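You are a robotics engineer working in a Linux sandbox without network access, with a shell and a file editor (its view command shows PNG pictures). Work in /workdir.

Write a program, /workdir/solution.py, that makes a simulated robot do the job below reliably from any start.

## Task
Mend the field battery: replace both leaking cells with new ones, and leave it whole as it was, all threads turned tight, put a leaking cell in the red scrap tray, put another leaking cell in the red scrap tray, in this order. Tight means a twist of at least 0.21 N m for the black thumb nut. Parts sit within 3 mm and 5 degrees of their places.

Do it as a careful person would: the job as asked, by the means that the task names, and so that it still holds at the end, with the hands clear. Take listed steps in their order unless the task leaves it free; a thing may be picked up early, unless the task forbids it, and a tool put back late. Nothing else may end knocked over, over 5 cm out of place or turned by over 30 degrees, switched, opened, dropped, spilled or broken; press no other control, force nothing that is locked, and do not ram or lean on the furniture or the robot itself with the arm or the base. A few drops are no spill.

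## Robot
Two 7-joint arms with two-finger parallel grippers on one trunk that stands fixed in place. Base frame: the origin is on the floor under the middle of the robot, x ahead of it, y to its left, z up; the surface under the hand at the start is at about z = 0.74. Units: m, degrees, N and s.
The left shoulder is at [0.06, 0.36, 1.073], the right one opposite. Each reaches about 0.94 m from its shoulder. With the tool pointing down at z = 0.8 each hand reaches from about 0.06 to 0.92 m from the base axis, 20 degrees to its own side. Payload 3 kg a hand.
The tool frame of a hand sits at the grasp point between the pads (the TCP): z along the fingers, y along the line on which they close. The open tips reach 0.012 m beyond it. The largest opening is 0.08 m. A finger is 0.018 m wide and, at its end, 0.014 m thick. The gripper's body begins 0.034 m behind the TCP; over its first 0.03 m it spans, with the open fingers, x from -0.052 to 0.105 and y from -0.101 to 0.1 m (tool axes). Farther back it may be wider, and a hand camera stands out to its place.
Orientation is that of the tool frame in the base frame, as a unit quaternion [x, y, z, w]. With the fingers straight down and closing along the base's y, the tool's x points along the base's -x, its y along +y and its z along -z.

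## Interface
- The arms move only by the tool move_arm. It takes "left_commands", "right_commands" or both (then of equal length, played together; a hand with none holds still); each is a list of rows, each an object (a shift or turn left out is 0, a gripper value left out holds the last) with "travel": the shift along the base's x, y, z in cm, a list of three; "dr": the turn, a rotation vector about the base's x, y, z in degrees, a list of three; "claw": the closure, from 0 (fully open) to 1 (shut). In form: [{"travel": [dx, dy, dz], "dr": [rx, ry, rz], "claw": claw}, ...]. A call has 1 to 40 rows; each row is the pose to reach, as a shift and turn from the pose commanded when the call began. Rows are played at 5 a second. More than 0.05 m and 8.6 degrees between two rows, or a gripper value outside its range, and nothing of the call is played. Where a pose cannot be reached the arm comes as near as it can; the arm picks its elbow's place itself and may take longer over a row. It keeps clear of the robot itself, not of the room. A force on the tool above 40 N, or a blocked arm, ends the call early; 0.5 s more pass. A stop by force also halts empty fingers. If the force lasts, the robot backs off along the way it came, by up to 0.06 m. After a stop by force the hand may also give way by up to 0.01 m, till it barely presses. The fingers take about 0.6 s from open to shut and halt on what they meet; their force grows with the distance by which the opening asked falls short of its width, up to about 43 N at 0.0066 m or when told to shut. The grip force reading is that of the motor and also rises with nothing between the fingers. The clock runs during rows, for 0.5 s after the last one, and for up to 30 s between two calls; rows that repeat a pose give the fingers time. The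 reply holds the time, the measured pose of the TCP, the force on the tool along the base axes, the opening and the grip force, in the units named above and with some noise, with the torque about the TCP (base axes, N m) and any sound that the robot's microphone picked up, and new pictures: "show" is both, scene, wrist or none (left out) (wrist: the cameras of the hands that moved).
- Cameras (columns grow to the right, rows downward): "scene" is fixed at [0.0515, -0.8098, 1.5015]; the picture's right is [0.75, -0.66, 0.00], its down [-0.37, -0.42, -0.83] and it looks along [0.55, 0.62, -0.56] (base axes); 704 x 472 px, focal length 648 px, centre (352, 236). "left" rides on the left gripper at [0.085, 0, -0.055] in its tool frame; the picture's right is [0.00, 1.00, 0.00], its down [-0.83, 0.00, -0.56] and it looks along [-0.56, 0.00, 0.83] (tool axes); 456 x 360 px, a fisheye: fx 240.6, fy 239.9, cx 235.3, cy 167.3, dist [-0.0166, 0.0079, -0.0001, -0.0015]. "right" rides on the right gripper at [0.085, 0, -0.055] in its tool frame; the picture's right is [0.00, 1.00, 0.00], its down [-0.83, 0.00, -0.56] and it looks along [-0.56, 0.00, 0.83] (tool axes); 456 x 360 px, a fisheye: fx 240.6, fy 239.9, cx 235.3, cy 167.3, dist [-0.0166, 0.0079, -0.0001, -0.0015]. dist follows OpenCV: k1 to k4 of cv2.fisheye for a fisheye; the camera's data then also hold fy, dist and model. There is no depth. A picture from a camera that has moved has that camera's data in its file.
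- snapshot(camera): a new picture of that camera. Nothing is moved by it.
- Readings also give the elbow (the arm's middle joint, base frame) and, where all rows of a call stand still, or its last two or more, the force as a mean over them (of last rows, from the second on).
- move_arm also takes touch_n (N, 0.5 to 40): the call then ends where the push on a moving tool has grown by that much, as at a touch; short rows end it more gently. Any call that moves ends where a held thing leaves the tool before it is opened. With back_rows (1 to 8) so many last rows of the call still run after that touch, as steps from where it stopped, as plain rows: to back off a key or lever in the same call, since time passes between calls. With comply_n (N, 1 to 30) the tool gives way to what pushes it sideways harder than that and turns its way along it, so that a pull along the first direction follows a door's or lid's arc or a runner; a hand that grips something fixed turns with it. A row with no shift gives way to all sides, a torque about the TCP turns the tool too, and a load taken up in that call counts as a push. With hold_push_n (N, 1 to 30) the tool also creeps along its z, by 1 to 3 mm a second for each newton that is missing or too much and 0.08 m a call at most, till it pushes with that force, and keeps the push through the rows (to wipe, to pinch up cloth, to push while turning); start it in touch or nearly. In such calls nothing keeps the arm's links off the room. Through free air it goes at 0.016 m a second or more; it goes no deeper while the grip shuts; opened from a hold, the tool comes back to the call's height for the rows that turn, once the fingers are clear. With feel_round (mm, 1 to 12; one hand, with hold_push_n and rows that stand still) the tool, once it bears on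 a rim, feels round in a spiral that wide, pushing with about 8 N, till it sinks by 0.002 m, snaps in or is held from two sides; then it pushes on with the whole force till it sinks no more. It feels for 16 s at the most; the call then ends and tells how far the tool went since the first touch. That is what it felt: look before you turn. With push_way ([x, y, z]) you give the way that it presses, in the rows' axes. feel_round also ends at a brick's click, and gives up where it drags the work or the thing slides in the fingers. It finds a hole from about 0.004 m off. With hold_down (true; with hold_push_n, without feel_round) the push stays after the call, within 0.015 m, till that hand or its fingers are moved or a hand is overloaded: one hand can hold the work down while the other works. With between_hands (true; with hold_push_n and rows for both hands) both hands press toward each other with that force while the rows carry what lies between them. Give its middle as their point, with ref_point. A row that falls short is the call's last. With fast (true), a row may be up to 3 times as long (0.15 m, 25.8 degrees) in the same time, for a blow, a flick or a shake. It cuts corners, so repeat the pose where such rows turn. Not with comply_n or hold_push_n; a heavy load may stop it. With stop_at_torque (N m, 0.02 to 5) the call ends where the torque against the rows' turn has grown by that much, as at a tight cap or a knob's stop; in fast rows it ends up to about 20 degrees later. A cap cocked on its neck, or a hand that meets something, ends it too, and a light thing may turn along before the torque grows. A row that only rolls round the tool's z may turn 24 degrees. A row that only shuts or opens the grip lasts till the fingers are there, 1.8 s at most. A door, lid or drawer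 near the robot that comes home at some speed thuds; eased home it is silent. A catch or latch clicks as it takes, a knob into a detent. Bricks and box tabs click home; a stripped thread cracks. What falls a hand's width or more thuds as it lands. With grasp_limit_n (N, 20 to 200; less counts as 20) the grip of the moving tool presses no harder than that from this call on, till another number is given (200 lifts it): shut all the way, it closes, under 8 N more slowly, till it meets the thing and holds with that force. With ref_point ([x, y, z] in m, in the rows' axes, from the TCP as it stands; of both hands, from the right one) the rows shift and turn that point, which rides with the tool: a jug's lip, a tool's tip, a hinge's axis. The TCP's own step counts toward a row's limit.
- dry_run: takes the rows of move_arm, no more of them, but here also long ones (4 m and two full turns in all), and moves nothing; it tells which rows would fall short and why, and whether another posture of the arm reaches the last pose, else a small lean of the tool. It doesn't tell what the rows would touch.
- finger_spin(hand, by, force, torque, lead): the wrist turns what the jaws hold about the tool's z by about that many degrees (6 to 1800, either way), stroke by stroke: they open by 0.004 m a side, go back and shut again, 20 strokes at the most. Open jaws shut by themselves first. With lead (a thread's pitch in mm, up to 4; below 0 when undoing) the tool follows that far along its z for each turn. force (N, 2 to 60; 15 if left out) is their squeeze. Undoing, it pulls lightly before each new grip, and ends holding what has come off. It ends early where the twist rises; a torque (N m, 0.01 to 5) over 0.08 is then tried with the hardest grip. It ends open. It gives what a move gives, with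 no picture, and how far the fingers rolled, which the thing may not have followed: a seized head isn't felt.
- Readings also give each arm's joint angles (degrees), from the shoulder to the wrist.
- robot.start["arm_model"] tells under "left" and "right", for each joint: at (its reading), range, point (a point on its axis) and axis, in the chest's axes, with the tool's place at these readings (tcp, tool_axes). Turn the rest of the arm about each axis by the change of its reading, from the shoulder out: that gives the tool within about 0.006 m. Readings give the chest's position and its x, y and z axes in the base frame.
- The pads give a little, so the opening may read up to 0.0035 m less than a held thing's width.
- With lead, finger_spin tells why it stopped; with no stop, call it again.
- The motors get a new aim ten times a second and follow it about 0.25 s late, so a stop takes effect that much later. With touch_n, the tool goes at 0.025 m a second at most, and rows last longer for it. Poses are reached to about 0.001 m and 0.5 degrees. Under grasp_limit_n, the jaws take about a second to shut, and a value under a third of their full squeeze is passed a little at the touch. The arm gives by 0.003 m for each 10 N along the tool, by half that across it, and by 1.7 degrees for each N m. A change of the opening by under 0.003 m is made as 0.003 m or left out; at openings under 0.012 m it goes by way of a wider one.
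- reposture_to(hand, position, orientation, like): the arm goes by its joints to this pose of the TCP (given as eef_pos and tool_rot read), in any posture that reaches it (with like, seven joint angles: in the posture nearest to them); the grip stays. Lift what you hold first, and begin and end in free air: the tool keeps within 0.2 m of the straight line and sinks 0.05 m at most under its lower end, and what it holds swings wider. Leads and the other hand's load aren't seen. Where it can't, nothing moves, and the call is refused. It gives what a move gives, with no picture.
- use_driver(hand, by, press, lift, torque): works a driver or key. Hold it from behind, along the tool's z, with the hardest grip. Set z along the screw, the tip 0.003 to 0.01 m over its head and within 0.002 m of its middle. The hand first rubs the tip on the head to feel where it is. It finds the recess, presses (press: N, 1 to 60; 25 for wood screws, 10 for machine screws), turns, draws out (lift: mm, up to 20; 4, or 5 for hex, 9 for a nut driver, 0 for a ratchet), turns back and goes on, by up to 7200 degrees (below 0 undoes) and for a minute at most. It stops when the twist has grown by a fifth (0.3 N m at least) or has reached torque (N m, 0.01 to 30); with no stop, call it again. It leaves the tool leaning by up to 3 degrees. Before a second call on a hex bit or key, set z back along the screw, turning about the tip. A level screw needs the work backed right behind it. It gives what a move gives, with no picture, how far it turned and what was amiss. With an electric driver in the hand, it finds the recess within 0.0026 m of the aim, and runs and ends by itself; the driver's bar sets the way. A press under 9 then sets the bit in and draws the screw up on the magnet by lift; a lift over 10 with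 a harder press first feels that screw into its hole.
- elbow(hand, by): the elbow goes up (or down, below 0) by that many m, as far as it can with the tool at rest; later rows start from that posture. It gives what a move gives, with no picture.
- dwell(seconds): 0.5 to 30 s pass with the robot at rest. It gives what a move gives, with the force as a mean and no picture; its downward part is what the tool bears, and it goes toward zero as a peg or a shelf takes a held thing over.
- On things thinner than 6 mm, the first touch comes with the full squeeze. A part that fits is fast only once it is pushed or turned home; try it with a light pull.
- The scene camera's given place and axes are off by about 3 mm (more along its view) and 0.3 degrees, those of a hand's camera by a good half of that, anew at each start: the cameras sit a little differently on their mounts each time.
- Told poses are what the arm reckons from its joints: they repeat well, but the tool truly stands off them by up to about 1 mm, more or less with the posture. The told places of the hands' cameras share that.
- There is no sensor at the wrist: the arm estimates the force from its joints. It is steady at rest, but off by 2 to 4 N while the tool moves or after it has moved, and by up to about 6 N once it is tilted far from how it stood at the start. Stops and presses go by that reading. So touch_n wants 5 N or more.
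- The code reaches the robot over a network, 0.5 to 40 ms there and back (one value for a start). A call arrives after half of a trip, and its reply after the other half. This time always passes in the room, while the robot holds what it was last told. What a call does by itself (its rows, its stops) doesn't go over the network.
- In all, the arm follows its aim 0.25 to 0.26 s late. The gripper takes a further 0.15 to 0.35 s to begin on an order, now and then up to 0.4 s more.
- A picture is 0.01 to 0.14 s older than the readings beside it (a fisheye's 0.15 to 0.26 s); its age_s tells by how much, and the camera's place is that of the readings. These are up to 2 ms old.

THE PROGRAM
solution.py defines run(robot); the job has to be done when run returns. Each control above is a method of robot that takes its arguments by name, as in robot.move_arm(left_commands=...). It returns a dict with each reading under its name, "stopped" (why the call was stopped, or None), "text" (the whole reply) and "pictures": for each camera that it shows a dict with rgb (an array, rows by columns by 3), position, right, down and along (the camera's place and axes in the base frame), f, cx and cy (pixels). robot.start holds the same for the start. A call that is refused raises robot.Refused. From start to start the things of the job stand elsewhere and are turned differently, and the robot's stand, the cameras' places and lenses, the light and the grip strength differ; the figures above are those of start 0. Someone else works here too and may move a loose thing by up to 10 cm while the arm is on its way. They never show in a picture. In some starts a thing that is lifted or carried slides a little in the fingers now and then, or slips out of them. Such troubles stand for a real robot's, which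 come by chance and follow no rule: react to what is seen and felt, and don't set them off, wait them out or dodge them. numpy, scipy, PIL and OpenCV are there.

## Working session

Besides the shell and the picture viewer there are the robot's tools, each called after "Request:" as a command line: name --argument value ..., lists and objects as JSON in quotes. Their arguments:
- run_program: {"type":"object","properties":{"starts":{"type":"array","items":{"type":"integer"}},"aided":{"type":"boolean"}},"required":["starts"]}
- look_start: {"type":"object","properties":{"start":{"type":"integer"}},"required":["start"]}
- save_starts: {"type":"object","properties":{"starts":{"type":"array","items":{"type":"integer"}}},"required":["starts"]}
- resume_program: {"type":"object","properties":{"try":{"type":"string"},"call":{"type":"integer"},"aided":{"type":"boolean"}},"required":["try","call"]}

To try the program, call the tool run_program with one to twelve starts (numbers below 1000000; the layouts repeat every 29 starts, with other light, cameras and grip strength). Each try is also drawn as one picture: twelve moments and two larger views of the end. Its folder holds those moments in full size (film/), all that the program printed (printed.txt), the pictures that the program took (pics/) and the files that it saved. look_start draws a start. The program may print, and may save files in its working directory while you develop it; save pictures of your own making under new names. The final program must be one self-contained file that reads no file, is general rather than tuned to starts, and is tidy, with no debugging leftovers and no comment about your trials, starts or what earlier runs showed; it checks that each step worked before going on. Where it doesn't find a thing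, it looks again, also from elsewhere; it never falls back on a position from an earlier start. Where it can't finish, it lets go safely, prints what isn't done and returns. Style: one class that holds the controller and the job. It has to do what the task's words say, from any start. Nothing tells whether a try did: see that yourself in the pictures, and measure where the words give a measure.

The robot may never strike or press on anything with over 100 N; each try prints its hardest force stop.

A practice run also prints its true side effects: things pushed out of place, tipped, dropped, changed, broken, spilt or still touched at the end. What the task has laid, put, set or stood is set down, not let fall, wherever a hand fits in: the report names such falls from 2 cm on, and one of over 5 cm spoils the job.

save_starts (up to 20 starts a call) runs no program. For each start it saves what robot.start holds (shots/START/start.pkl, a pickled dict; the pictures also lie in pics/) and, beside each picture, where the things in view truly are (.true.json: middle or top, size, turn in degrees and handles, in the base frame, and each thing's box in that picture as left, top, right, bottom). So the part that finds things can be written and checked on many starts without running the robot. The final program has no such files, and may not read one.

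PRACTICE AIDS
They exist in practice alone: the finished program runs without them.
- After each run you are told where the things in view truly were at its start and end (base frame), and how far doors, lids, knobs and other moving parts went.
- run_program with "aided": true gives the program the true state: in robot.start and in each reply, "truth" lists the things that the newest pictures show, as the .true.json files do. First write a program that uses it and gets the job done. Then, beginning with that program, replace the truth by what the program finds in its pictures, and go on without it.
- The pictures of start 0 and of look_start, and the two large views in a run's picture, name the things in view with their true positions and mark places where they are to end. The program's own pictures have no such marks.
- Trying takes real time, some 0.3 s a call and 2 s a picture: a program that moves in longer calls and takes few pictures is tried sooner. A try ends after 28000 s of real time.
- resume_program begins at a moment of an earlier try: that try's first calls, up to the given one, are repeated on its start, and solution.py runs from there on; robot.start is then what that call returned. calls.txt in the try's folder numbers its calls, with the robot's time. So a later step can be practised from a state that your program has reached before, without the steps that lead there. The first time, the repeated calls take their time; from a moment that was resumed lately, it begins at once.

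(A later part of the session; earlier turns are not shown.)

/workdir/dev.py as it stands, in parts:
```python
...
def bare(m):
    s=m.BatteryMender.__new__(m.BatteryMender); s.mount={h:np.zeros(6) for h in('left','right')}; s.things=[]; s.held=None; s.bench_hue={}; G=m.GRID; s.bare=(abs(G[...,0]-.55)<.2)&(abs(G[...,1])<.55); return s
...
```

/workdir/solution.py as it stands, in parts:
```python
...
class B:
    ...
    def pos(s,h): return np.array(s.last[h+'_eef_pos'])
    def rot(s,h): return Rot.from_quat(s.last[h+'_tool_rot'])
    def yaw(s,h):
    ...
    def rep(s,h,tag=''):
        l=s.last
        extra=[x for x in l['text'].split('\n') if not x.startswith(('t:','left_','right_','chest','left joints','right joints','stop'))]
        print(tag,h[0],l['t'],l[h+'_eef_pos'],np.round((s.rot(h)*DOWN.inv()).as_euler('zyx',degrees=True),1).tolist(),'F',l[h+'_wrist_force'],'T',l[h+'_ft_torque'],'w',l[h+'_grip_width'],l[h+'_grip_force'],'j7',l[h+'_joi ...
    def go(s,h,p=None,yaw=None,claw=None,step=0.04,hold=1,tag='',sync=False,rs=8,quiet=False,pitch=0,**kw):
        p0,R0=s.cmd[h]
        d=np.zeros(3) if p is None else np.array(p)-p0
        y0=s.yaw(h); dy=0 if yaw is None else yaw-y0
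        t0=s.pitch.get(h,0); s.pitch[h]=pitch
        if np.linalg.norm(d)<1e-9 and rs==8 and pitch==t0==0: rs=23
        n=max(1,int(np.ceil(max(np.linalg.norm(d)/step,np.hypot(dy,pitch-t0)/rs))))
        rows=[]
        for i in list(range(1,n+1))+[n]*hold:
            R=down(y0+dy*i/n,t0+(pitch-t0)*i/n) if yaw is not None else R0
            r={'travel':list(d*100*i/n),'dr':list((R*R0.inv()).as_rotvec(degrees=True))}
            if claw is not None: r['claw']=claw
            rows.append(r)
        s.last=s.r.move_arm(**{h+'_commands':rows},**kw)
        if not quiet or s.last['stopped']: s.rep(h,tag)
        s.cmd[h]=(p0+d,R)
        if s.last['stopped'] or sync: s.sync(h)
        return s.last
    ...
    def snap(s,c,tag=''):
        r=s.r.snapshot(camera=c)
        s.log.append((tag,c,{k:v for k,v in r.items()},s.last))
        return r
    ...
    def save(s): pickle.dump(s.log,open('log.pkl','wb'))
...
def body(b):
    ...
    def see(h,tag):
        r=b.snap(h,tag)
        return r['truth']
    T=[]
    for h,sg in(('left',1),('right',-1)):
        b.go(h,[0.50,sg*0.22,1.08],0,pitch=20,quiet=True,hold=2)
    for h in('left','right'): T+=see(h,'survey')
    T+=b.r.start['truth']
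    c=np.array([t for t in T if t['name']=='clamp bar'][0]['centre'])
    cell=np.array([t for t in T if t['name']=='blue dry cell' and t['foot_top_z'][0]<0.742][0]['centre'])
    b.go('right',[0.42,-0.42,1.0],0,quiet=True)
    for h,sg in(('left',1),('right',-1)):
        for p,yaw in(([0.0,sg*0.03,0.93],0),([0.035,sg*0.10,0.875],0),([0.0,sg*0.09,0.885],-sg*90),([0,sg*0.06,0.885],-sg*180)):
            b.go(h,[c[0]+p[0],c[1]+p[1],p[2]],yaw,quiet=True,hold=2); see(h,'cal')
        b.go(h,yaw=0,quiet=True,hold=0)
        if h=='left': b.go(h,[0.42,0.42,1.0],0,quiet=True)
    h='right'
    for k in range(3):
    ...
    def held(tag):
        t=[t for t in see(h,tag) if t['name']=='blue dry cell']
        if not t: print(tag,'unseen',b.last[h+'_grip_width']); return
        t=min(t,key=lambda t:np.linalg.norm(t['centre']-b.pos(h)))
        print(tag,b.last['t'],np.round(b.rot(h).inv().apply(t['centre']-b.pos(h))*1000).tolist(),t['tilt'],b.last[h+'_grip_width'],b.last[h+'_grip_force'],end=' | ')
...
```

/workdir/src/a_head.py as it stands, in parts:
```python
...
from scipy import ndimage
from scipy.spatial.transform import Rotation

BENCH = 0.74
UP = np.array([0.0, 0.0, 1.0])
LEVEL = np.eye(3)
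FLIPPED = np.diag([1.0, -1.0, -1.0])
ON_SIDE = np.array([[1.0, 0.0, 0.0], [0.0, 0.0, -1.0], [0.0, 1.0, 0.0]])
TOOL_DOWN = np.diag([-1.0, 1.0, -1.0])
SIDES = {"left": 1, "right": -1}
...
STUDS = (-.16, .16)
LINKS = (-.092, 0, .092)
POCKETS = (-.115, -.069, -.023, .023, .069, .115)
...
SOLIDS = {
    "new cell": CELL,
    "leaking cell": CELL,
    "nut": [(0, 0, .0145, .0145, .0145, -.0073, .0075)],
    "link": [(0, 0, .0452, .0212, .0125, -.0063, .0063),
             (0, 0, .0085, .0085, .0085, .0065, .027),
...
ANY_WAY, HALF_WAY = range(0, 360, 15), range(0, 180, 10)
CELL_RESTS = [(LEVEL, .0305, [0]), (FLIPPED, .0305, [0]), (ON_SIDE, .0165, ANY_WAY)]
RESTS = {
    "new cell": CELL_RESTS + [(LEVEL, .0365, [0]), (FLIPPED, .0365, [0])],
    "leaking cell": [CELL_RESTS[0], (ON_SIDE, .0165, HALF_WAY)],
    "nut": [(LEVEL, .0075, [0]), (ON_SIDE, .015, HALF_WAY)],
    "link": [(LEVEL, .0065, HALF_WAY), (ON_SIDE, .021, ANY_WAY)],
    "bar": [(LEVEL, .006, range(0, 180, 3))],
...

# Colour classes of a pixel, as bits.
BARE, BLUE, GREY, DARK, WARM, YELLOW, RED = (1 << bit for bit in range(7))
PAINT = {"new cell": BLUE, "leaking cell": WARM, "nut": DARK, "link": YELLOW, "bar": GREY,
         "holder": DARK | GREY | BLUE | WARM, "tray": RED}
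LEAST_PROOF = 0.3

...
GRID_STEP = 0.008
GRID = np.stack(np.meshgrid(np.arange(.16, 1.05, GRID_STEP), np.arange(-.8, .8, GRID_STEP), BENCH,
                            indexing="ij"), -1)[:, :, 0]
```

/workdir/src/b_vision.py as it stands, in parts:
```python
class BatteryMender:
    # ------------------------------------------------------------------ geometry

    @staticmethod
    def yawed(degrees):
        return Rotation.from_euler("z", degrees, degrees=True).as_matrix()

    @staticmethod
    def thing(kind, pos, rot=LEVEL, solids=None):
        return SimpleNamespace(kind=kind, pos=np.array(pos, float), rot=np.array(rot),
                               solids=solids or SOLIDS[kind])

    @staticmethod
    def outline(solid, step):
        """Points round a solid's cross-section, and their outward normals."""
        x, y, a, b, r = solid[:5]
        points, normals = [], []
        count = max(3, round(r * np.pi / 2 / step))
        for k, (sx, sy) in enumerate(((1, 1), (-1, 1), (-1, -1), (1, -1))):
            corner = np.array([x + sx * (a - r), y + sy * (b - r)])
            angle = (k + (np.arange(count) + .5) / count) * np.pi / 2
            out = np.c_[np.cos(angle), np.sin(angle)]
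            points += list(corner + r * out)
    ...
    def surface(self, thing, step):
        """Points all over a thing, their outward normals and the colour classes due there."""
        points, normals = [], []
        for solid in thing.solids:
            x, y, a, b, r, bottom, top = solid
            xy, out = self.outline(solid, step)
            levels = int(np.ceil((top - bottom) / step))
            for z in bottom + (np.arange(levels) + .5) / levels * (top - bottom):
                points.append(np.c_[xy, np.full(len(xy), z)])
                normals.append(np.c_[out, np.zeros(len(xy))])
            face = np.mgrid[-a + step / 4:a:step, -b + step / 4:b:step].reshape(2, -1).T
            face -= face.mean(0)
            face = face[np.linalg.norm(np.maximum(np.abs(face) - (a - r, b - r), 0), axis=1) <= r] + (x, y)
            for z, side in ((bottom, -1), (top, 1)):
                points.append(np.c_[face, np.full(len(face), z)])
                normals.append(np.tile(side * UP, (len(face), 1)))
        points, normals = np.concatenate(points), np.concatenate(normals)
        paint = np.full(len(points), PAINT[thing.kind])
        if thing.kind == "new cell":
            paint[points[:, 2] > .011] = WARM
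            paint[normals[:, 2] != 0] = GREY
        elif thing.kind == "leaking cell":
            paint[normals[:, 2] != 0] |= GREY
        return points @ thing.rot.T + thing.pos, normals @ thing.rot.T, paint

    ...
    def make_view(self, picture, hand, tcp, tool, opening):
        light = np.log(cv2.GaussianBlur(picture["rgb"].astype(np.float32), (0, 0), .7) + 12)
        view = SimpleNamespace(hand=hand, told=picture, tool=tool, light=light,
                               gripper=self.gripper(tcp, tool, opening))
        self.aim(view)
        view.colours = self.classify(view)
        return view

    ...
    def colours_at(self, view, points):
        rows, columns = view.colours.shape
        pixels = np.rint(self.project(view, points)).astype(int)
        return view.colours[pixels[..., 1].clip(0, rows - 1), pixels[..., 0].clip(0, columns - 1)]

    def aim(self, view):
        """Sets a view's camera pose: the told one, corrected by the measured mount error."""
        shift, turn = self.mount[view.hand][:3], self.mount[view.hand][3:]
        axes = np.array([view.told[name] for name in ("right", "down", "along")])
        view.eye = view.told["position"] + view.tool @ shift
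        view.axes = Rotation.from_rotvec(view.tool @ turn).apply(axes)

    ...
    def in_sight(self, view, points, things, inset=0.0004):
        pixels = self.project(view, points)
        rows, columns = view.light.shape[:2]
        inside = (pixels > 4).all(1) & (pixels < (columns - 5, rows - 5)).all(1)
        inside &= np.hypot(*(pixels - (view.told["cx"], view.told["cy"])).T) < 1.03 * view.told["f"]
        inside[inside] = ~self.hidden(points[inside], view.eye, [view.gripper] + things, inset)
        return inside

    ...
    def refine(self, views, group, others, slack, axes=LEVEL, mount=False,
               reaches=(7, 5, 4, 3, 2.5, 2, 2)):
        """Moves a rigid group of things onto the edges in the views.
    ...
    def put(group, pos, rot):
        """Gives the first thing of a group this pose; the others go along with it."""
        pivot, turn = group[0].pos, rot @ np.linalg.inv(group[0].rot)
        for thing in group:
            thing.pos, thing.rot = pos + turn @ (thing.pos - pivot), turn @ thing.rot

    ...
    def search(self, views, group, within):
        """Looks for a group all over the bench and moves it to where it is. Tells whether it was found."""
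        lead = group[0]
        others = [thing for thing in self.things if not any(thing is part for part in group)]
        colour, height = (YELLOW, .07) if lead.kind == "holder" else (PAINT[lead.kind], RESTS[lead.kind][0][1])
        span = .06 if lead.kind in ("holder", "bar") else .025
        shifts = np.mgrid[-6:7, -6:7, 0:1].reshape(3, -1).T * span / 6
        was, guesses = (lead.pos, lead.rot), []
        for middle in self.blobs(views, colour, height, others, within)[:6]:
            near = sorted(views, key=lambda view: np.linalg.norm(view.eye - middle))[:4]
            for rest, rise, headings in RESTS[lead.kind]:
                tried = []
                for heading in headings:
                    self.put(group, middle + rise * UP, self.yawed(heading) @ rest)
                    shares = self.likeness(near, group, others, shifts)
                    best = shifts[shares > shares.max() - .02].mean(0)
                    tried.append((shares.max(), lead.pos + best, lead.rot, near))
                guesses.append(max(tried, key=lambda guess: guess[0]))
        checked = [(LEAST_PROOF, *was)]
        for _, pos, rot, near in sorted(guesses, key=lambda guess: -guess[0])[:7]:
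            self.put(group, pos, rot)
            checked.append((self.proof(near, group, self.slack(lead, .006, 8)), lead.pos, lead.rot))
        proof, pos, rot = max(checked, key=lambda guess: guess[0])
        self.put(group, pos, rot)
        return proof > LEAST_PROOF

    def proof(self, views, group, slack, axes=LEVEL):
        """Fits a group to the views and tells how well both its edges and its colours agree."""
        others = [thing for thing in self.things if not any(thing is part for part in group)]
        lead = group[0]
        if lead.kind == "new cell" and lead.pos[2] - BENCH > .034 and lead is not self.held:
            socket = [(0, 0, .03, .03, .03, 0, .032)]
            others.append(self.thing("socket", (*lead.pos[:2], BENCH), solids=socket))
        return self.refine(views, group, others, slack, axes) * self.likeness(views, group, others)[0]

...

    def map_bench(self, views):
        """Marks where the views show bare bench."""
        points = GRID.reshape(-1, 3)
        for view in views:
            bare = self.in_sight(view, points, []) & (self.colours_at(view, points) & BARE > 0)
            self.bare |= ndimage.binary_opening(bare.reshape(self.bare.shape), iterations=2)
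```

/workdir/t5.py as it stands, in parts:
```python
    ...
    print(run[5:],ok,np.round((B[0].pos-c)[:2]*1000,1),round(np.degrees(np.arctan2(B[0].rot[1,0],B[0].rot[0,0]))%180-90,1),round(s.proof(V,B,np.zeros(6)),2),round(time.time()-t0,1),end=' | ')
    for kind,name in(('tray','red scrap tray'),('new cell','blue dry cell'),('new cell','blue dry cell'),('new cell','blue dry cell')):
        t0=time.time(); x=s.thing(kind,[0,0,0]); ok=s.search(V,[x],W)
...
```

```bash
cd /workdir && python3 - <<'E'
s=open('src/b_vision.py').read()
s=s.replace('''class BatteryMender:
    # ---''','''class BatteryMender:
    """Controller and job. It keeps a model of the things on the bench and checks it against each picture."""

    def __init__(self, robot):
        self.robot, self.state = robot, robot.start
        self.mount = {hand: np.zeros(6) for hand in SIDES}    # error of each camera's told place
        self.bench_hue = {}
        self.bare = np.zeros(GRID.shape[:2], bool)
        self.things = []        # all that has been found
        self.battery = []       # the holder, then the parts now seated on it
        self.hand = None        # the hand at work; the other one waits at its side
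        self.held = None
        self.grip = None        # the held thing's place and orientation in the tool frame

    # ---''')
s=s.replace('''        return SimpleNamespace(kind=kind, pos=np.array(pos, float), rot=np.array(rot),
                               solids=solids or SOLIDS[kind])''','''        return SimpleNamespace(identity=object(), kind=kind, solids=solids or SOLIDS[kind],
                               pos=np.array(pos, float), rot=np.array(rot), seat=None)''')
s=s.replace("if not any(thing is part for part in group)]","if thing not in group]")
s=s.replace('''        if lead.kind == "new cell" and lead.pos[2] - BENCH > .034 and lead is not self.held:
            socket = [(0, 0, .03, .03, .03, 0, .032)]
            others.append(self.thing("socket", (*lead.pos[:2], BENCH), solids=socket))
''','''        if self.may_be_socketed(lead):
            socket = [(0, 0, .03, .03, .03, 0, .031)]
            others.append(self.thing("socket", (*lead.pos[:2], BENCH), solids=socket))
''')
a=s.index('    @staticmethod\n    def slack'); b=s.index('    def map_bench')
s=s[:a]+'''    def may_be_socketed(self, thing):
        """A standing spare may be in the wooden block, which raises it and hides its foot."""
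        return (thing.kind == "new cell" and abs(thing.rot[2, 2]) > .9
                and thing is not self.held and thing not in self.battery)

    def slack(self, thing, shift, turn):
        """How far a thing that rests on something may be off."""
        round_from_above = thing.solids[0][2] == thing.solids[0][4] and abs(thing.rot[2, 2]) > .9
        return np.array([shift, shift, .004 * self.may_be_socketed(thing), 0, 0, turn * (not round_from_above)])

'''+s[b:]
open('src/b_vision.py','w').write(s)
h=open('src/a_head.py').read()
h=h.replace('''    "new cell": CELL_RESTS + [(LEVEL, .0365, [0]), (FLIPPED, .0365, [0])],
    "leaking cell": [CELL_RESTS[0], (ON_SIDE, .0165, HALF_WAY)],''','''    "new cell": [(LEVEL, .033, [0]), (FLIPPED, .033, [0]), (ON_SIDE, .0165, ANY_WAY)],
    "leaking cell": [(LEVEL, .0305, [0]), (ON_SIDE, .0165, HALF_WAY)],''').replace("CELL_RESTS = [(LEVEL, .0305, [0]), (FLIPPED, .0305, [0]), (ON_SIDE, .0165, ANY_WAY)]\n","")
h=h.replace('''
# Colour classes''','''# Per part: its width in the fingers, how far above its origin they take it, the height of its
# origin when seated, and how far it sinks from where it can first catch on its way there.
PARTS = {
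    "new cell": SimpleNamespace(width=.0328, grasp=.022, seat=.0383, sink=.024),
    "leaking cell": SimpleNamespace(width=.0328, grasp=.022, seat=.0383, sink=.024),
    "link": SimpleNamespace(width=.0418, grasp=.007, seat=.0675, sink=.013),
    "bar": SimpleNamespace(width=.0298, grasp=.0082, seat=.08, sink=.024),
    "nut": SimpleNamespace(width=.0293, grasp=.0065, seat=.101, sink=.0045),
}
NUT_HOME = 0.0935       # height of a nut that bears on the bar
THREAD_PITCH = 0.00125
STROKE = 260            # degrees that the wrist turns a nut in one go
TIGHT = 0.27            # N m; leaves a margin over the 0.21 asked for
TRAY_FLOOR = 0.004

SHOULDER = np.array([.06, .36])
REACH = 0.8
SAFE_HEIGHT = BENCH + 0.12      # all on the bench that has to be passed over is lower
FULL_GRIP = 200
# Where a hand looks over the bench from: (x, y to its own side, z, pitch).
OUTLOOKS = [(.5, .22, 1.08, 20), (.64, .26, 1.02, 0)]
MORE_OUTLOOKS = [(.42, .02, 1.04, 20), (.73, .08, .98, 0), (.7, .42, .98, 0), (.48, .5, 1.04, 20)]

# Colour classes''')
open('src/a_head.py','w').write(h)
E
cat > src/c_motion.py <<'E'
    # ------------------------------------------------------------------ moving the hand at work

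    def pose(self):
        return (np.array(self.state[self.hand + "_eef_pos"]),
                Rotation.from_quat(self.state[self.hand + "_tool_rot"]).as_matrix())

    def angles(self):
        """The tool's yaw, pitch and roll from straight down; the wrist joint tells the yaw's full turns."""
        angles = Rotation.from_matrix(self.pose()[1] @ TOOL_DOWN).as_euler("ZYX", degrees=True)
        wrist = SIDES[self.hand] * (self.state[self.hand + "_joint angles"][6] - 20)
        angles[0] += 360 * round((wrist - angles[0]) / 360)
        return angles

    @staticmethod
    def tool(angles):
        return Rotation.from_euler("ZYX", angles, degrees=True).as_matrix() @ TOOL_DOWN

    def width(self):
        return self.state[self.hand + "_grip_width"]

    def receive(self, reply):
        """Takes in a reply, and notices if the held thing has gone."""
        self.state = reply
        if self.held:
            thing, (tcp, tool) = self.held, self.pose()
            thing.pos, thing.rot = tcp + tool @ self.grip[0], tool @ self.grip[1]
            if self.width() < PARTS[thing.kind].width - .008 or "held thing" in (reply["stopped"] or ""):
                self.held = None
                raise RuntimeError(f"the {thing.kind} slipped out of the fingers")

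    def play(self, rows, **options):
        try:
            self.receive(self.robot.move_arm(**{self.hand + "_commands": rows}, **options))
        except self.robot.Refused as refusal:
            raise RuntimeError(f"a move was refused: {refusal}") from None
        return self.state["stopped"]

    def move(self, shift=(0, 0, 0), angles=None, touch=None):
        """Shifts the tool and turns it to the angles. With touch (N), tells whether it met something."""
        start, tool = self.angles(), self.pose()[1]
        swing = np.zeros(3) if angles is None else angles - start
        count = int(max(np.linalg.norm(shift) / (.005 if touch else .04), np.linalg.norm(swing) / 8)) + 1
        count = min(count, 40)
        rows = [{"travel": (np.multiply(shift, 100 * k / count)).tolist(),
                 "dr": Rotation.from_matrix(self.tool(start + swing * k / count) @ tool.T)
                               .as_rotvec(degrees=True).tolist()} for k in range(1, count + 1)]
        if touch:
            return bool(self.play(rows, touch_n=touch))
        if self.play((rows + rows[-1:])[:40]):
            raise RuntimeError(f"the {self.hand} arm was stopped: {self.state['stopped']}")
        return False

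    def go(self, pos, angles=None, touch=None):
        return self.move(pos - self.pose()[0], angles, touch)

    def twist(self, degrees, rise=0.0, **options):
        """Rolls the downward tool about its own axis, anticlockwise seen from above."""
        count = int(abs(degrees) / 22) + 1
        rows = [{"travel": [0, 0, 100 * rise * k / count], "dr": [0, 0, degrees * k / count]}
                for k in range(1, count + 1)]
        if self.play(rows, **options):
            raise RuntimeError(f"the {self.hand} wrist was stopped: {self.state['stopped']}")

    def open_to(self, opening):
        self.held = None
        self.play([{"claw": float(np.clip(1 - opening / .08, 0, 1))}])

    def shut(self, force=FULL_GRIP):
        self.play([{"claw": 1.0}], grasp_limit_n=force)

    def passing_height(self):
        """The TCP's height at which the hand and what it holds pass over everything."""
        below = self.pose()[0][2] - self.surface(self.held, .01)[0][:, 2].min() if self.held else 0
        return SAFE_HEIGHT + max(below, .012)

    def rise(self):
        lack = self.passing_height() - self.pose()[0][2]
        if lack > .002:
            self.move(lack * UP)

    def travel(self, pos, angles):
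        """Goes over everything to above a place, no lower than it is."""
        self.rise()
        self.go(np.array([pos[0], pos[1], max(pos[2], self.passing_height())]), np.array(angles, float))

    def retire(self):
        self.travel((.38, SIDES[self.hand] * .48, 1.02), (0, 0, 0))

    def use(self, hand):
        if self.hand not in (None, hand):
            self.retire()
        self.hand = hand

    def look(self):
        picture = self.robot.snapshot(camera=self.hand)["pictures"][self.hand]
        return self.make_view(picture, self.hand, *self.pose(), self.width())

    # ------------------------------------------------------------------ choosing hands, grasps and places

    @staticmethod
    def stretch(hand, pos):
        return np.linalg.norm(pos[..., :2] - SHOULDER * (1, SIDES[hand]), axis=-1)

    def nearest_hand(self, *places):
        return min(SIDES, key=lambda hand: max(self.stretch(hand, place) for place in places))

    @staticmethod
    def heading(thing):
        return np.degrees(np.arctan2(thing.rot[1, 0], thing.rot[0, 0]))

    def yaws(self, heading=0.0, period=15):
        """The yaws that the wrist can take, a whole number of periods from a heading."""
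        yaws = heading % period + np.arange(-360, 360, period)
        return yaws[np.abs(yaws + 70 * SIDES[self.hand]) <= STROKE / 2]

    def across_battery(self):
        """The yaw at which the fingers close across the battery, the camera on the hand's own side."""
        return min(self.yaws(self.heading(self.battery[0]), 180), key=lambda yaw: abs(yaw + 70 * SIDES[self.hand]))

    def bench_top(self):
        """The bench as mapped, with the gaps filled that things standing on it leave."""
        return ndimage.binary_closing(np.pad(self.bare, 20), iterations=14)[20:-20, 20:-20]

    def obstacles(self, but):
        """Points on the known things, and on a slope over what else keeps the bench from being seen."""
        depth = ndimage.distance_transform_edt(~self.bare) * GRID_STEP
        enclosed, behind = self.bench_top(), GRID[..., 0] > self.battery[0].pos[0] + .1
        height = np.minimum(1.4 * depth, np.where(enclosed, .033, .3))
        unknown = (GRID + height[..., None] * UP)[(depth > .015) & (depth < .2) & (enclosed | behind)]
        return np.concatenate([unknown] + [self.surface(thing, .006)[0] for thing in self.things if thing is not but])

    def clearance(self, obstacles, tcp, angles, opening):
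        """The least gap between the obstacles and the hand on its way down to a pose."""
        points = (obstacles[np.linalg.norm(obstacles[:, :2] - tcp[:2], axis=1) < .2] - tcp) @ self.tool(angles)
        points[:, 1] = np.abs(points[:, 1])
        half = opening / 2
        boxes = np.array([[(-.054, -1, -1), (.054, .102, -.035)],
                          [(0, -1, -1), (.106, .045, -.037)],
                          [(-.013, half + .004, -1), (.013, half + .042, -.008)],
                          [(-.01, half, -1), (.01, half + .016, .012)]])
        gaps = np.maximum(boxes[:, None, 0] - points, points - boxes[:, None, 1]).max(-1)
        return gaps.min(initial=1.0)

    def best_grasp(self, thing, yaws, obstacles):
        """The roomiest way to hold an upright thing where it is, as (clearance, tcp, angles, opening)."""
        part, now, choices = PARTS[thing.kind], self.angles()[0], []
        for yaw in yaws:
            for higher, spare in ((0, .024), (0, .012), (.004, .024)):
                tcp, angles = thing.pos + (part.grasp + higher) * UP, np.array([yaw, 0, 0])
                gap = self.clearance(obstacles, tcp, angles, part.width + spare)
                awkward = 3e-5 * abs(yaw - now) + 4e-5 * abs(yaw + 60 * SIDES[self.hand]) + .004 * (spare < .02)
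                merit = min(gap, .025) - awkward - higher * (1 if gap < .004 else 2)
                choices.append((merit, (gap, tcp, angles, part.width + spare)))
        return max(choices, key=lambda choice: choice[0])[1]

    def grasp_yaws(self, thing):
        if thing in self.battery and thing.kind != "nut":
            return [self.across_battery()]
        return self.yaws(self.heading(thing), 180) if thing.kind in ("link", "bar") else self.yaws()

    def parking_spot(self, thing, goal):
        """The nearest bare place for the held thing that leaves room to take every loose thing again."""
        room = ndimage.distance_transform_edt(self.bare) * GRID_STEP
        inland = ndimage.distance_transform_edt(self.bench_top()) * GRID_STEP
        obstacles, holder = self.obstacles(thing), self.battery[0]
        others = cKDTree(np.concatenate([self.surface(t, .01)[0][:, :2] for t in self.things if t is not thing]))
        outline = np.c_[self.outline(thing.solids[0], .02)[0], np.zeros(len(self.outline(thing.solids[0], .02)[0]))]
        outline = (outline @ thing.rot.T)[:, :2]
        low = [t for t in self.things if t.kind in ("nut", "link", "bar") and t not in self.battery + [thing]]
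        spots = GRID[::2, ::2][self.bare[::2, ::2]] + RESTS[thing.kind][0][1] * UP
        spots = spots[np.maximum(self.stretch(self.hand, spots), self.stretch(self.nearest_hand(goal), spots)) < .72]
        way = np.linalg.norm(spots - thing.pos, axis=1) + np.linalg.norm(spots - goal, axis=1)
        spots = spots[np.argsort(way + .3 * (spots[:, 0] > holder.pos[0] - .08))]
        tall = "cell" in thing.kind
        for ease in (1, .75, .5):
            for spot in spots:
                rim = spot[:2] + outline
                cells = tuple(np.rint((rim - GRID[0, 0, :2]) / GRID_STEP).astype(int).clip(0, np.array(room.shape) - 1).T)
                if (room[cells].min() < .03 * ease or inland[cells].min() < .09 * ease
                        or others.query(rim)[0].min() < (.07 if tall else .045) * ease
                        or tall and any(np.linalg.norm((t.pos - spot)[:2]) < .12 + .03 * ease for t in low)):
                    continue
                there = self.thing(thing.kind, spot, thing.rot)
                yaws = [self.angles()[0]] if thing.kind in ("link", "bar") else self.yaws(period=45)
                gap, _, angles, _ = self.best_grasp(there, yaws, obstacles)
                if gap > .02 * ease:
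                    return spot, angles
        raise RuntimeError(f"there is no room to put the {thing.kind} down")

E
cat > src/d_job.py <<'E'
    # ------------------------------------------------------------------ keeping the model true

    def survey(self, outlooks):
        """Pictures of the whole bench, from both hands if they are free."""
        views = []
        for hand in [self.hand] if self.held else sorted(SIDES, key=lambda hand: hand != self.hand):
            self.use(hand)
            if not self.held:
                self.open_to(.08)
            for x, y, z, pitch in outlooks:
                self.travel((x, SIDES[hand] * y, z), (0, pitch, 0))
                views.append(self.look())
        self.map_bench(views)
        return views

    def find(self, groups, views):
        """Finds each group in the views, or else in further ones from other places."""
        looked_further = False
        for group in groups:
            while not self.search(views, group, self.bench_top()):
                if looked_further:
                    raise RuntimeError(f"the {group[0].kind} is nowhere to be seen")
                views, looked_further = views + self.survey(MORE_OUTLOOKS), True
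            self.things += [thing for thing in group if thing not in self.things]
        return views

    def confirm(self, views, group):
        """Fits a group where it should be; if it has gone from there, looks for it in the same views."""
        was = group[0].pos, group[0].rot
        if self.proof(views, group, self.slack(group[0], .004, 3)) > SURE_PROOF:
            return
        self.put(group, *was)
        near = np.linalg.norm(GRID[..., :2] - was[0][:2], axis=-1) < .16
        if not self.search(views[-1:], group, self.bench_top() & near):
            raise RuntimeError(f"the {group[0].kind} is not where it was")

    def check_battery(self, view, *parts):
        """Fits the battery as a whole, then the given parts, which have some play, one by one."""
        self.confirm([view], self.battery)
        for part in parts:
            if self.proof([view], [part], self.slack(part, .001, .7)) < LEAST_PROOF:
                raise RuntimeError(f"the {part.kind} is not in its place")

    def check_grip(self, view):
        """Measures how the held thing sits in the fingers, for it may have slid or swung."""
        thing, (tcp, tool) = self.held, self.pose()
        pos, rot, fits = thing.pos, thing.rot, []
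        for slid in (0, .004, .008, .012):
            self.put([thing], pos - slid * UP, rot)
            proof = self.proof([view], [thing], np.array([.0007, .0003, .003, .2, 2, .2]), tool)
            fits.append((proof - 5 * slid, thing.pos, thing.rot))
        proof, thing.pos, thing.rot = max(fits, key=lambda fit: fit[0])
        self.grip = (thing.pos - tcp) @ tool, tool.T @ thing.rot
        return proof

    def recover(self, thing):
        """After a trouble: gets clear and finds out where everything is now."""
        if not self.held:
            self.open_to(max(self.width(), PARTS[thing.kind].width + .016))
        self.rise()
        if not self.held:
            self.bare[:] = False
        views = self.survey(OUTLOOKS)
        loose = [[t] for t in self.things if t not in self.battery and t is not self.held]
        lost = []
        for group in [self.battery] + loose:
            was = group[0].pos, group[0].rot
            if group[0].pos[2] > BENCH + .05 or self.proof(views, group, self.slack(group[0], .003, 3)) < LEAST_PROOF:
                self.put(group, *was)
                lost.append(group)
        self.things = [t for t in self.things if not any(t in group for group in lost)]
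        self.find(lost, views)

    # ------------------------------------------------------------------ taking and putting

    def take(self, thing):
        """Grips a thing, after a look from above and another from close by."""
        seated, views = thing in self.battery, []
        for _ in range(4):
            was = thing.pos
            _, tcp, angles, opening = self.best_grasp(thing, self.grasp_yaws(thing), self.obstacles(thing))
            self.travel(tcp + .06 * UP, angles)
            self.open_to(opening)
            views = [self.look()]
            self.check_battery(views[0], thing) if seated else self.confirm(views, [thing])
            if np.linalg.norm(thing.pos - was) < .012:
                break
        else:
            raise RuntimeError(f"the {thing.kind} keeps moving")
        offset = tcp - was
        for above in (.028, 0):
            if thing.kind in ("link", "bar"):
                angles[0] += (self.heading(thing) - angles[0] + 90) % 180 - 90
            goal = thing.pos + offset + above * UP
            if above:
                self.move((*(goal - self.pose()[0])[:2], 0), angles)
            if self.go(goal, angles, touch=8) and self.pose()[0][2] > goal[2] + .004:
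                raise RuntimeError(f"something is in the way to the {thing.kind}")
            if above:
                was = thing.pos
                views.append(self.look())
                self.check_battery(views[1], thing) if seated else self.confirm(views, [thing])
                if np.linalg.norm(thing.pos - was) > .008:
                    raise RuntimeError(f"the {thing.kind} has been moved")
        if thing.kind == "nut" and seated:
            self.unscrew(thing)
        self.shut()
        self.hold(thing)

    def hold(self, thing):
        """Checks that the shut fingers hold the thing, notes how, and lifts it."""
        if abs(self.width() - PARTS[thing.kind].width) > .004:
            raise RuntimeError(f"the fingers missed the {thing.kind}")
        tcp, tool = self.pose()
        thing.pos = thing.pos - tool[:, 1] * ((thing.pos - tcp) @ tool[:, 1])
        if thing.kind in ("link", "bar"):
            thing.rot = self.yawed((self.angles()[0] - self.heading(thing) + 90) % 180 - 90) @ thing.rot
        self.proof([self.look()], [thing], np.array([.001, .0003, .0005, 0, .3, 0]), tool)
        self.held, self.grip = thing, ((thing.pos - tcp) @ tool, tool.T @ thing.rot)
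        if thing in self.battery:
            self.battery.remove(thing)
        if self.move((PARTS[thing.kind].sink + .004) * UP, touch=25):
            raise RuntimeError(f"the {thing.kind} does not come free")
        self.rise()

    def carrying_pose(self, pos, yaw):
        """The tool's place and angles that hold the held thing level at a place, at about this yaw."""
        axis = self.grip[1][:, 2] * -np.sign(self.grip[1][2, 2])
        angles = np.array([yaw, np.degrees(np.arctan2(axis[0], -axis[2])), 0])
        return pos - self.tool(angles) @ self.grip[0], angles

    def let_go(self):
        """Opens the fingers, draws the hand up and takes a picture of what it left."""
        self.open_to(PARTS[self.held.kind].width + .016)
        self.move(.03 * UP)
        return self.look()

    def set_down(self, pos, yaw):
        """Lowers the held thing till it stands at a place, and lets go."""
        thing = self.held
        self.travel(*self.carrying_pose(pos, yaw))
        self.check_grip(self.look())
        tcp, angles = self.carrying_pose(pos, yaw)
        touched = self.go(tcp + .02 * UP, angles, touch=8) or self.move(-.032 * UP, touch=6)
        if not touched or abs(thing.pos[2] - pos[2]) > .012:
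            raise RuntimeError(f"the {thing.kind} does not come to rest where it should")
        self.level(thing, pos[2])
        self.confirm([self.let_go()], [thing])

    def level(self, thing, height):
        """Notes that a thing now rests level at this height."""
        thing.pos = np.array([*thing.pos[:2], height])
        thing.rot = self.yawed(self.heading(thing)) @ (LEVEL if thing.rot[2, 2] > 0 else FLIPPED)

    def park(self, goal):
        spot, angles = self.parking_spot(self.held, goal)
        self.set_down(spot, angles[0])

    def seat_place(self, thing):
        """Where a part belongs; a link belongs midway over its two cells."""
        holder = self.battery[0]
        place = holder.pos + holder.rot @ (thing.seat, 0, PARTS[thing.kind].seat)
        cells = [t.pos for t in self.battery if "cell" in t.kind and abs(t.seat - thing.seat) < .03]
        if thing.kind == "link":
            place[:2] = np.mean(cells + [place], 0)[:2]
        return place

    def seat(self):
        """Puts the held part in its place on the battery."""
        thing = self.held
        part = PARTS[thing.kind]

        def aim(above):
            yaw = self.across_battery()
            if thing.kind in ("link", "bar"):
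                yaw -= (self.heading(thing) - self.angles()[0] + 90) % 180 - 90
            return self.carrying_pose(self.seat_place(thing) + above * UP, yaw)

        def check():
            view = self.look()
            self.check_grip(view)
            self.check_battery(view)

        def gap():
            return thing.pos[2] - self.seat_place(thing)[2]

        self.travel(*aim(0))
        check()
        self.travel(*aim(0))
        for attempt in range(4):
            if self.go(*aim(part.sink + .005), touch=8) and gap() > part.sink + .012:
                raise RuntimeError(f"something is in the way of the {thing.kind}")
            check()
            self.go(*aim(part.sink + .003))
            self.move(-(part.sink + .008) * UP, touch=6)
            if gap() > .0025 and attempt and thing.kind != "bar":
                self.play([{}] * 3, hold_push_n=8, feel_round=3)
            if gap() < .0025:
                break
            self.move((part.sink + .005 - gap()) * UP)
        else:
            raise RuntimeError(f"the {thing.kind} does not go into its place")
        self.level(thing, self.seat_place(thing)[2])
        self.battery.append(thing)
        self.check_battery(self.let_go(), thing)

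    def scrap(self, tray):
        """Stands the held cell in the tray, clear of its walls and of what is in it."""
        thing = self.held
        yaw = self.angles()[0]
        for _ in range(3):
            was = tray.pos
            self.travel(tray.pos + self.yawed(yaw) @ (.05, 0, .18), (yaw, 0, 0))
            self.confirm([self.look()], [tray])
            if np.linalg.norm(tray.pos - was) < .02:
                break
        inside = [t.pos for t in self.things if t.kind == "leaking cell" and t is not thing and self.in_tray(t, tray)]
        height = TRAY_FLOOR + RESTS[thing.kind][0][1] - RESTS["tray"][0][1]
        spots = [tray.pos + tray.rot @ (x, 0, height) for x in (-.027, .027)]
        spot = max(spots, key=lambda spot: min([np.linalg.norm(spot - pos) for pos in inside], default=1))
        there = self.thing(thing.kind, spot, thing.rot)
        self.set_down(spot, self.best_grasp(there, self.yaws(), self.obstacles(thing))[2][0])
        if not self.in_tray(thing, tray):
            raise RuntimeError("the leaking cell is not in the tray")

    @staticmethod
    def in_tray(thing, tray):
        return bool((np.abs((thing.pos - tray.pos) @ tray.rot) < (.052, .042, .03)).all())

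    def bring(self, thing, goal, deliver):
        """Takes a thing and delivers it, trying again after each trouble. goal tells where it is bound."""
        for _ in range(5):
            try:
                if not self.held:
                    self.use(self.nearest_hand(thing.pos, goal()))
                    self.take(thing)
                return deliver()
            except RuntimeError as trouble:
                print(f"Trouble: {trouble}.")
                self.recover(thing)
        raise RuntimeError(f"the {thing.kind} could not be put in place")

    def remove(self, part, goal):
        self.bring(part, goal, lambda: self.park(goal()))

    def install(self, part):
        self.bring(part, lambda: self.seat_place(part), self.seat)

    # ------------------------------------------------------------------ the thumb nuts

    def stroke(self, nut, way, force):
        """Turns a nut by one stroke of the wrist: way is 1 to undo it, -1 to do it up."""
        self.wind_back(nut, way)
        self.shut(force)
        if abs(self.width() - PARTS["nut"].width) > .004:
            raise RuntimeError("the fingers missed the nut")
        rise = max(way * STROKE / 360 * THREAD_PITCH, self.battery[0].pos[2] + NUT_HOME - nut.pos[2])
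        self.twist(way * STROKE, rise)
        nut.pos = nut.pos + rise * UP

    def wind_back(self, nut, way):
        """Brings the open fingers round the nut to where a stroke begins."""
        if self.width() < PARTS["nut"].width + .008:
            self.open_to(PARTS["nut"].width + .012)
        yaw = -70 * SIDES[self.hand] - way * STROKE / 2
        self.twist(yaw - self.angles()[0])
        self.go(nut.pos + PARTS["nut"].grasp * UP, np.array([yaw, 0, 0]))

    def unscrew(self, nut):
        """Spins a nut up its stud till it is off the thread and in the fingers."""
        top = self.seat_place(nut)[2]
        while nut.pos[2] < top - .0005:
            self.stroke(nut, 1, FULL_GRIP)
        self.wind_back(nut, 0)
        for _ in range(5):
            self.receive(self.robot.finger_spin(hand=self.hand, by=-720, force=25, lead=-1000 * THREAD_PITCH))
            if "come off" in (self.state["stopped"] or ""):
                nut.pos = self.pose()[0] - PARTS["nut"].grasp * UP
                return
        raise RuntimeError("the nut does not come off its stud")

    def twist_felt(self, force):
        """Turns a nut on in short steps and returns the twist that it bears at their end."""
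        self.shut(force)
        twists = []
        for _ in range(9):
            self.twist(-20)
            twists.append(self.state[self.hand + "_ft_torque"][2])
        return float(np.mean(twists[-6:]))

    def tighten(self, nut):
        """Runs a nut down its stud and tightens it."""
        home = self.battery[0].pos[2] + NUT_HOME
        self.go(nut.pos + PARTS["nut"].grasp * UP, touch=8)
        while nut.pos[2] > home + 1e-5:
            self.stroke(nut, -1, 20)
        for force in (35, 35, 35, FULL_GRIP, FULL_GRIP):
            self.wind_back(nut, -1)
            twist = self.twist_felt(force)
            if twist > TIGHT:
                break
        self.open_to(PARTS["nut"].width + .016)
        self.move(.03 * UP)
        if twist < TIGHT:
            raise RuntimeError(f"a nut bears only {twist:.2f} N m")
        print(f"A nut is tight at {twist:.2f} N m.")

    # ------------------------------------------------------------------ the job

    def model_battery(self):
        """The whole battery, not yet placed."""
        parts = [self.thing("holder", (0, 0, 0))]
        for kind, seats in (("new cell", POCKETS), ("link", LINKS), ("bar", (0,)), ("nut", STUDS)):
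            for seat in seats:
                parts.append(self.thing(kind, (seat, 0, NUT_HOME if kind == "nut" else PARTS[kind].seat)))
                parts[-1].seat = seat
        return parts

    def calibrate(self):
        """Measures where the hand's camera truly sits, from views of the battery with the wrist turned."""
        side, holder, views = SIDES[self.hand], self.battery[0], []
        outward = holder.rot[:, 0] * side * np.sign(holder.rot[1, 0])
        for out, height, turn in ((.03, .19, 0), (.11, .135, 0), (.1, .145, 90), (.08, .145, 180)):
            self.travel(holder.pos + out * outward + height * UP, (-side * turn, 0, 0))
            views.append(self.look())
        others = [thing for thing in self.things if thing not in self.battery]
        slack = self.slack(holder, .004, 2)
        if self.refine(views, self.battery, others, slack, mount=True, reaches=(10, 8, 6, 4, 3, 2.5, 2, 2)) < .6:
            raise RuntimeError("the battery is not where it was")

    def read_cells(self):
        """Tells from the front which cells leak, and by the rings round the pockets which way up each goes."""
        holder = self.battery[0]
        self.travel(holder.pos + (-.05, 0, .135), (0, 0, 0))
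        view = self.look()
        self.check_battery(view)
        angle = np.radians(np.arange(0, 360, 6))
        circle = np.c_[np.cos(angle), np.sin(angle), np.zeros(len(angle))]

        def warm(points):
            colours = self.colours_at(view, points[self.in_sight(view, points, self.things)])
            return np.sum(colours & WARM > 0) > np.sum(colours & BLUE > 0)

        for cell in self.parts("new cell"):
            foot = np.array([*cell.pos[:2], holder.pos[2]])
            cell.rot = LEVEL if warm(foot + .0205 * circle + .0325 * UP) else FLIPPED
            if warm(np.concatenate([foot + .0165 * circle + z * UP for z in (.037, .041, .045)])):
                cell.kind = "leaking cell"

    def parts(self, kind):
        return [thing for thing in self.battery if thing.kind == kind]

    def take_stock(self):
        """Finds the battery, the tray and the spare cells. Returns the tray and the spares."""
        for hand in SIDES:
            self.hand = hand
            self.retire()
        self.battery = self.model_battery()
        loose = [self.thing(kind, (0, 0, 0)) for kind in ("tray", "new cell", "new cell")]
        self.find([self.battery] + [[thing] for thing in loose], self.survey(OUTLOOKS))
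        self.read_cells()
        for hand in sorted(SIDES, key=lambda hand: hand != self.hand):
            self.use(hand)
            self.calibrate()
        return loose[0], loose[1:]

    def mend(self, spares):
        """Opens the battery, swaps the leaking cells and closes it again. Returns the leaking cells."""
        leaking = self.parts("leaking cell")
        if len(leaking) != len(spares):
            raise RuntimeError(f"{len(leaking)} cells seem to leak, not {len(spares)}")
        nuts = sorted(self.parts("nut"), key=lambda nut: self.nearest_hand(nut.pos) != self.hand)
        covers = self.parts("bar") + [link for link in self.parts("link")
                                      if any(abs(cell.seat - link.seat) < .03 for cell in leaking)]
        plus_up = [cell.rot[2, 2] > 0 for cell in leaking]
        for part in nuts + covers:
            self.remove(part, lambda: self.seat_place(part))
        for cell in leaking:
            self.remove(cell, lambda: self.tray.pos)
        for cell, up in zip(leaking, plus_up):
            spare = max(spares, key=lambda spare: spare.rot[2, 2] * (1 if up else -1))
            spares.remove(spare)
            spare.seat = cell.seat
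            self.install(spare)
        for part in covers[::-1]:
            self.install(part)
        for nut in sorted(nuts, key=lambda nut: self.nearest_hand(self.seat_place(nut)) != self.hand):
            self.bring(nut, lambda: self.seat_place(nut), lambda: (self.seat(), self.tighten(nut)))
        return leaking

    def run(self):
        to_do = ["mend the battery", "put a leaking cell in the tray", "put another leaking cell in the tray"]
        try:
            self.tray, spares = self.take_stock()
            leaking = self.mend(spares)
            to_do.pop(0)
            for cell in leaking:
                self.bring(cell, lambda: self.tray.pos, lambda: self.scrap(self.tray))
                to_do.pop(0)
        except RuntimeError as trouble:
            print(f"Giving up: {trouble}.")
        self.retire()
        print("Not done: " + "; ".join(to_do) + "." if to_do else "The battery is mended and both cells are in the tray.")


def run(robot):
    BatteryMender(robot).run()
E
sed -i 's/^from scipy.spatial.transform import Rotation/from scipy.spatial import cKDTree\nfrom scipy.spatial.transform import Rotation/; s/^LEAST_PROOF = 0.3/LEAST_PROOF, SURE_PROOF = 0.3, 0.4/' src/a_head.py
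cat > src/z_dev.py <<'E'


# ---- development logging (not part of the final program) ----
import pickle, copy, traceback, time


class Dev(BatteryMender):
    NAMES = {"new cell": "blue dry cell", "leaking cell": "leaking cell", "nut": "black thumb nut", "link": "yellow cell link",
             "bar": "clamp bar", "tray": "red scrap tray", "holder": "clamp bar"}

    def __init__(self, robot):
        super().__init__(robot)
        self.log = open("log.txt", "w"); self.n = 0; self.truth = None; self.depth = 0; self.shots = []; self.quiet = 0
        dev = self

        class Spy:
            Refused = robot.Refused
            start = robot.start

            def __getattr__(s, name):
                def call(**kw):
                    r = getattr(robot, name)(**kw)
                    dev.n += 1
                    if name == "snapshot":
                        dev.truth = r.get("truth")
                    elif name != "dry_run":
                        extra = [x for x in r["text"].split("\n") if not x.startswith(("t:", "left_", "right_", "chest", "left joints", "right joints"))]
                        h = dev.hand
                        opt = {k: v for k, v in kw.items() if not k.endswith("commands") and k != "hand"}
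                        rows = kw.get(h + "_commands", [{}])
                        ang = np.round(Rotation.from_matrix(Rotation.from_quat(r[h + "_tool_rot"]).as_matrix() @ TOOL_DOWN).as_euler("ZYX", degrees=True), 1).tolist()
                        dev.say(f"  {name[:4]} {h[0]} t{r['t']} {len(rows)}r {np.round(rows[-1].get('travel', []), 2).tolist()} {rows[-1].get('claw', '')} {opt or ''} -> {r[h + '_eef_pos']} {ang} F{r[h + '_wrist_force']} T{r[h + '_ft_torque'][2]} w{r[h + '_grip_width']} j7 {r[h + '_joint angles'][6]} {extra or ''}")
                    return r
                return call
        self.robot = Spy()

    def say(self, text):
        self.log.write(f"{self.n} {text}\n"); self.log.flush()

    def err(self, t):
        T = [x for x in self.truth or [] if x["name"] == self.NAMES[t.kind] and "centre" in x]
        if not T or t.kind == "holder": return ""
        c = t.pos + t.rot[:, 2] * (.0115 if t.kind == "link" else 0)
        x = min(T, key=lambda x: np.linalg.norm(x["centre"] - c))
        return f"err {np.round((c - x['centre']) * 1000, 1).tolist()} tilt {x['tilt']}"

    def look(self):
        v = super().look()
        self.shots.append(dict(n=self.n, hand=self.hand, pose=self.pose(), width=self.width(), things=copy.deepcopy(self.things), truth=self.truth,
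                               battery=[self.things.index(t) for t in self.battery if t in self.things], held=self.things.index(self.held) if self.held in self.things else None,
                               mount=copy.deepcopy(self.mount), hue=dict(self.bench_hue), position=v.told["position"], t=self.state["t"]))
        self.say(f"  look #{len(self.shots) - 1}")
        return v

    def proof(self, views, group, slack, axes=LEVEL):
        was = group[0].pos
        p = super().proof(views, group, slack, axes)
        if not self.quiet:
            t = group[0]
            self.say(f"  fit {t.kind} {p:.2f} at {np.round(t.pos, 4).tolist()} h{self.heading(t):.1f} moved {np.round((t.pos - was) * 1000, 1).tolist()} {self.err(t)}")
        return p

    def search(self, views, group, within):
        self.quiet += 1; t0 = time.process_time()
        ok = super().search(views, group, within)
        self.quiet -= 1; t = group[0]
        self.say(f"search {t.kind} {ok} {np.round(t.pos, 4).tolist()} up {t.rot[2, 2]:.1f} {self.err(t)} {time.process_time() - t0:.1f}s")
        return ok

    def check_grip(self, view):
        self.quiet += 1
        p = super().check_grip(view)
        self.quiet -= 1
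        self.say(f"  grip {self.held.kind} {p:.2f} {np.round(self.grip[0] * 1000, 1).tolist()} pitch {self.carrying_pose(UP, 0)[1][1]:.1f} {self.err(self.held)}")
        return p

    def run(self):
        try:
            super().run()
        except Exception:
            self.say(traceback.format_exc()); raise
        finally:
            pickle.dump([{**s, "things": [vars(t) for t in s["things"]]} for s in self.shots], open("shots.pkl", "wb"))
            np.save("bare.npy", self.bare)
            print("t", self.state["t"], "cpu", round(time.process_time()))


def _traced(name):
    def method(self, *a, **k):
        self.say(f"{name} {' '.join(getattr(x, 'kind', '') for x in a)} {self.held.kind if self.held else ''} [{self.hand}] t{self.state['t']}")
        try:
            return getattr(BatteryMender, name)(self, *a, **k)
        except RuntimeError as e:
            self.say(f"!! {name}: {e}"); raise
    return method


for _name in ("take", "park", "seat", "scrap", "tighten", "unscrew", "recover", "calibrate", "read_cells", "stand_up", "topple", "turn_over"):
    if hasattr(BatteryMender, _name): setattr(Dev, _name, _traced(_name))


def run(robot):
    Dev(robot).run()
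E
cat > build.sh <<'E'
#!/bin/bash
cd /workdir; cat src/[a-y]*.py > solution.py
if [ "$1" = dev ]; then cat src/z_dev.py $2 >> solution.py; fi
python3 -m py_compile solution.py && wc -l solution.py
E
chmod +x build.sh; ./build.sh dev; python3 -m pyflakes solution.py 2>/dev/null | head; grep -h "stopped\|held" runs/015_start0/printed.txt | cut -c1-900
```

```text
1150 solution.py
grip 43.9 [-1.0, -0.0, 22.0] 0 0.0328 43.2 | c0 44.9 [-1.0, 0.0, 22.0] 0 0.0328 42.7 | c1 46.3 [-0.0, -0.0, 23.0] 0 0.0328 43.1 | c2 48.3 [-1.0, -0.0, 23.0] 0 0.0328 42.6 | c3 50.4 [-0.0, 0.0, 23.0] 0 0.0328 42.8 |  r 51.9 [0.5542, -0.3086, 0.9095] [0.0, 0.3, -0.1] F [-1.3, -0.8, 0.2] T [0.13, -0.4, -0.1] w 0.0 33.0 j7 5.8 stopped in row 5 (right hand): the held thing ['heard: thud']
```

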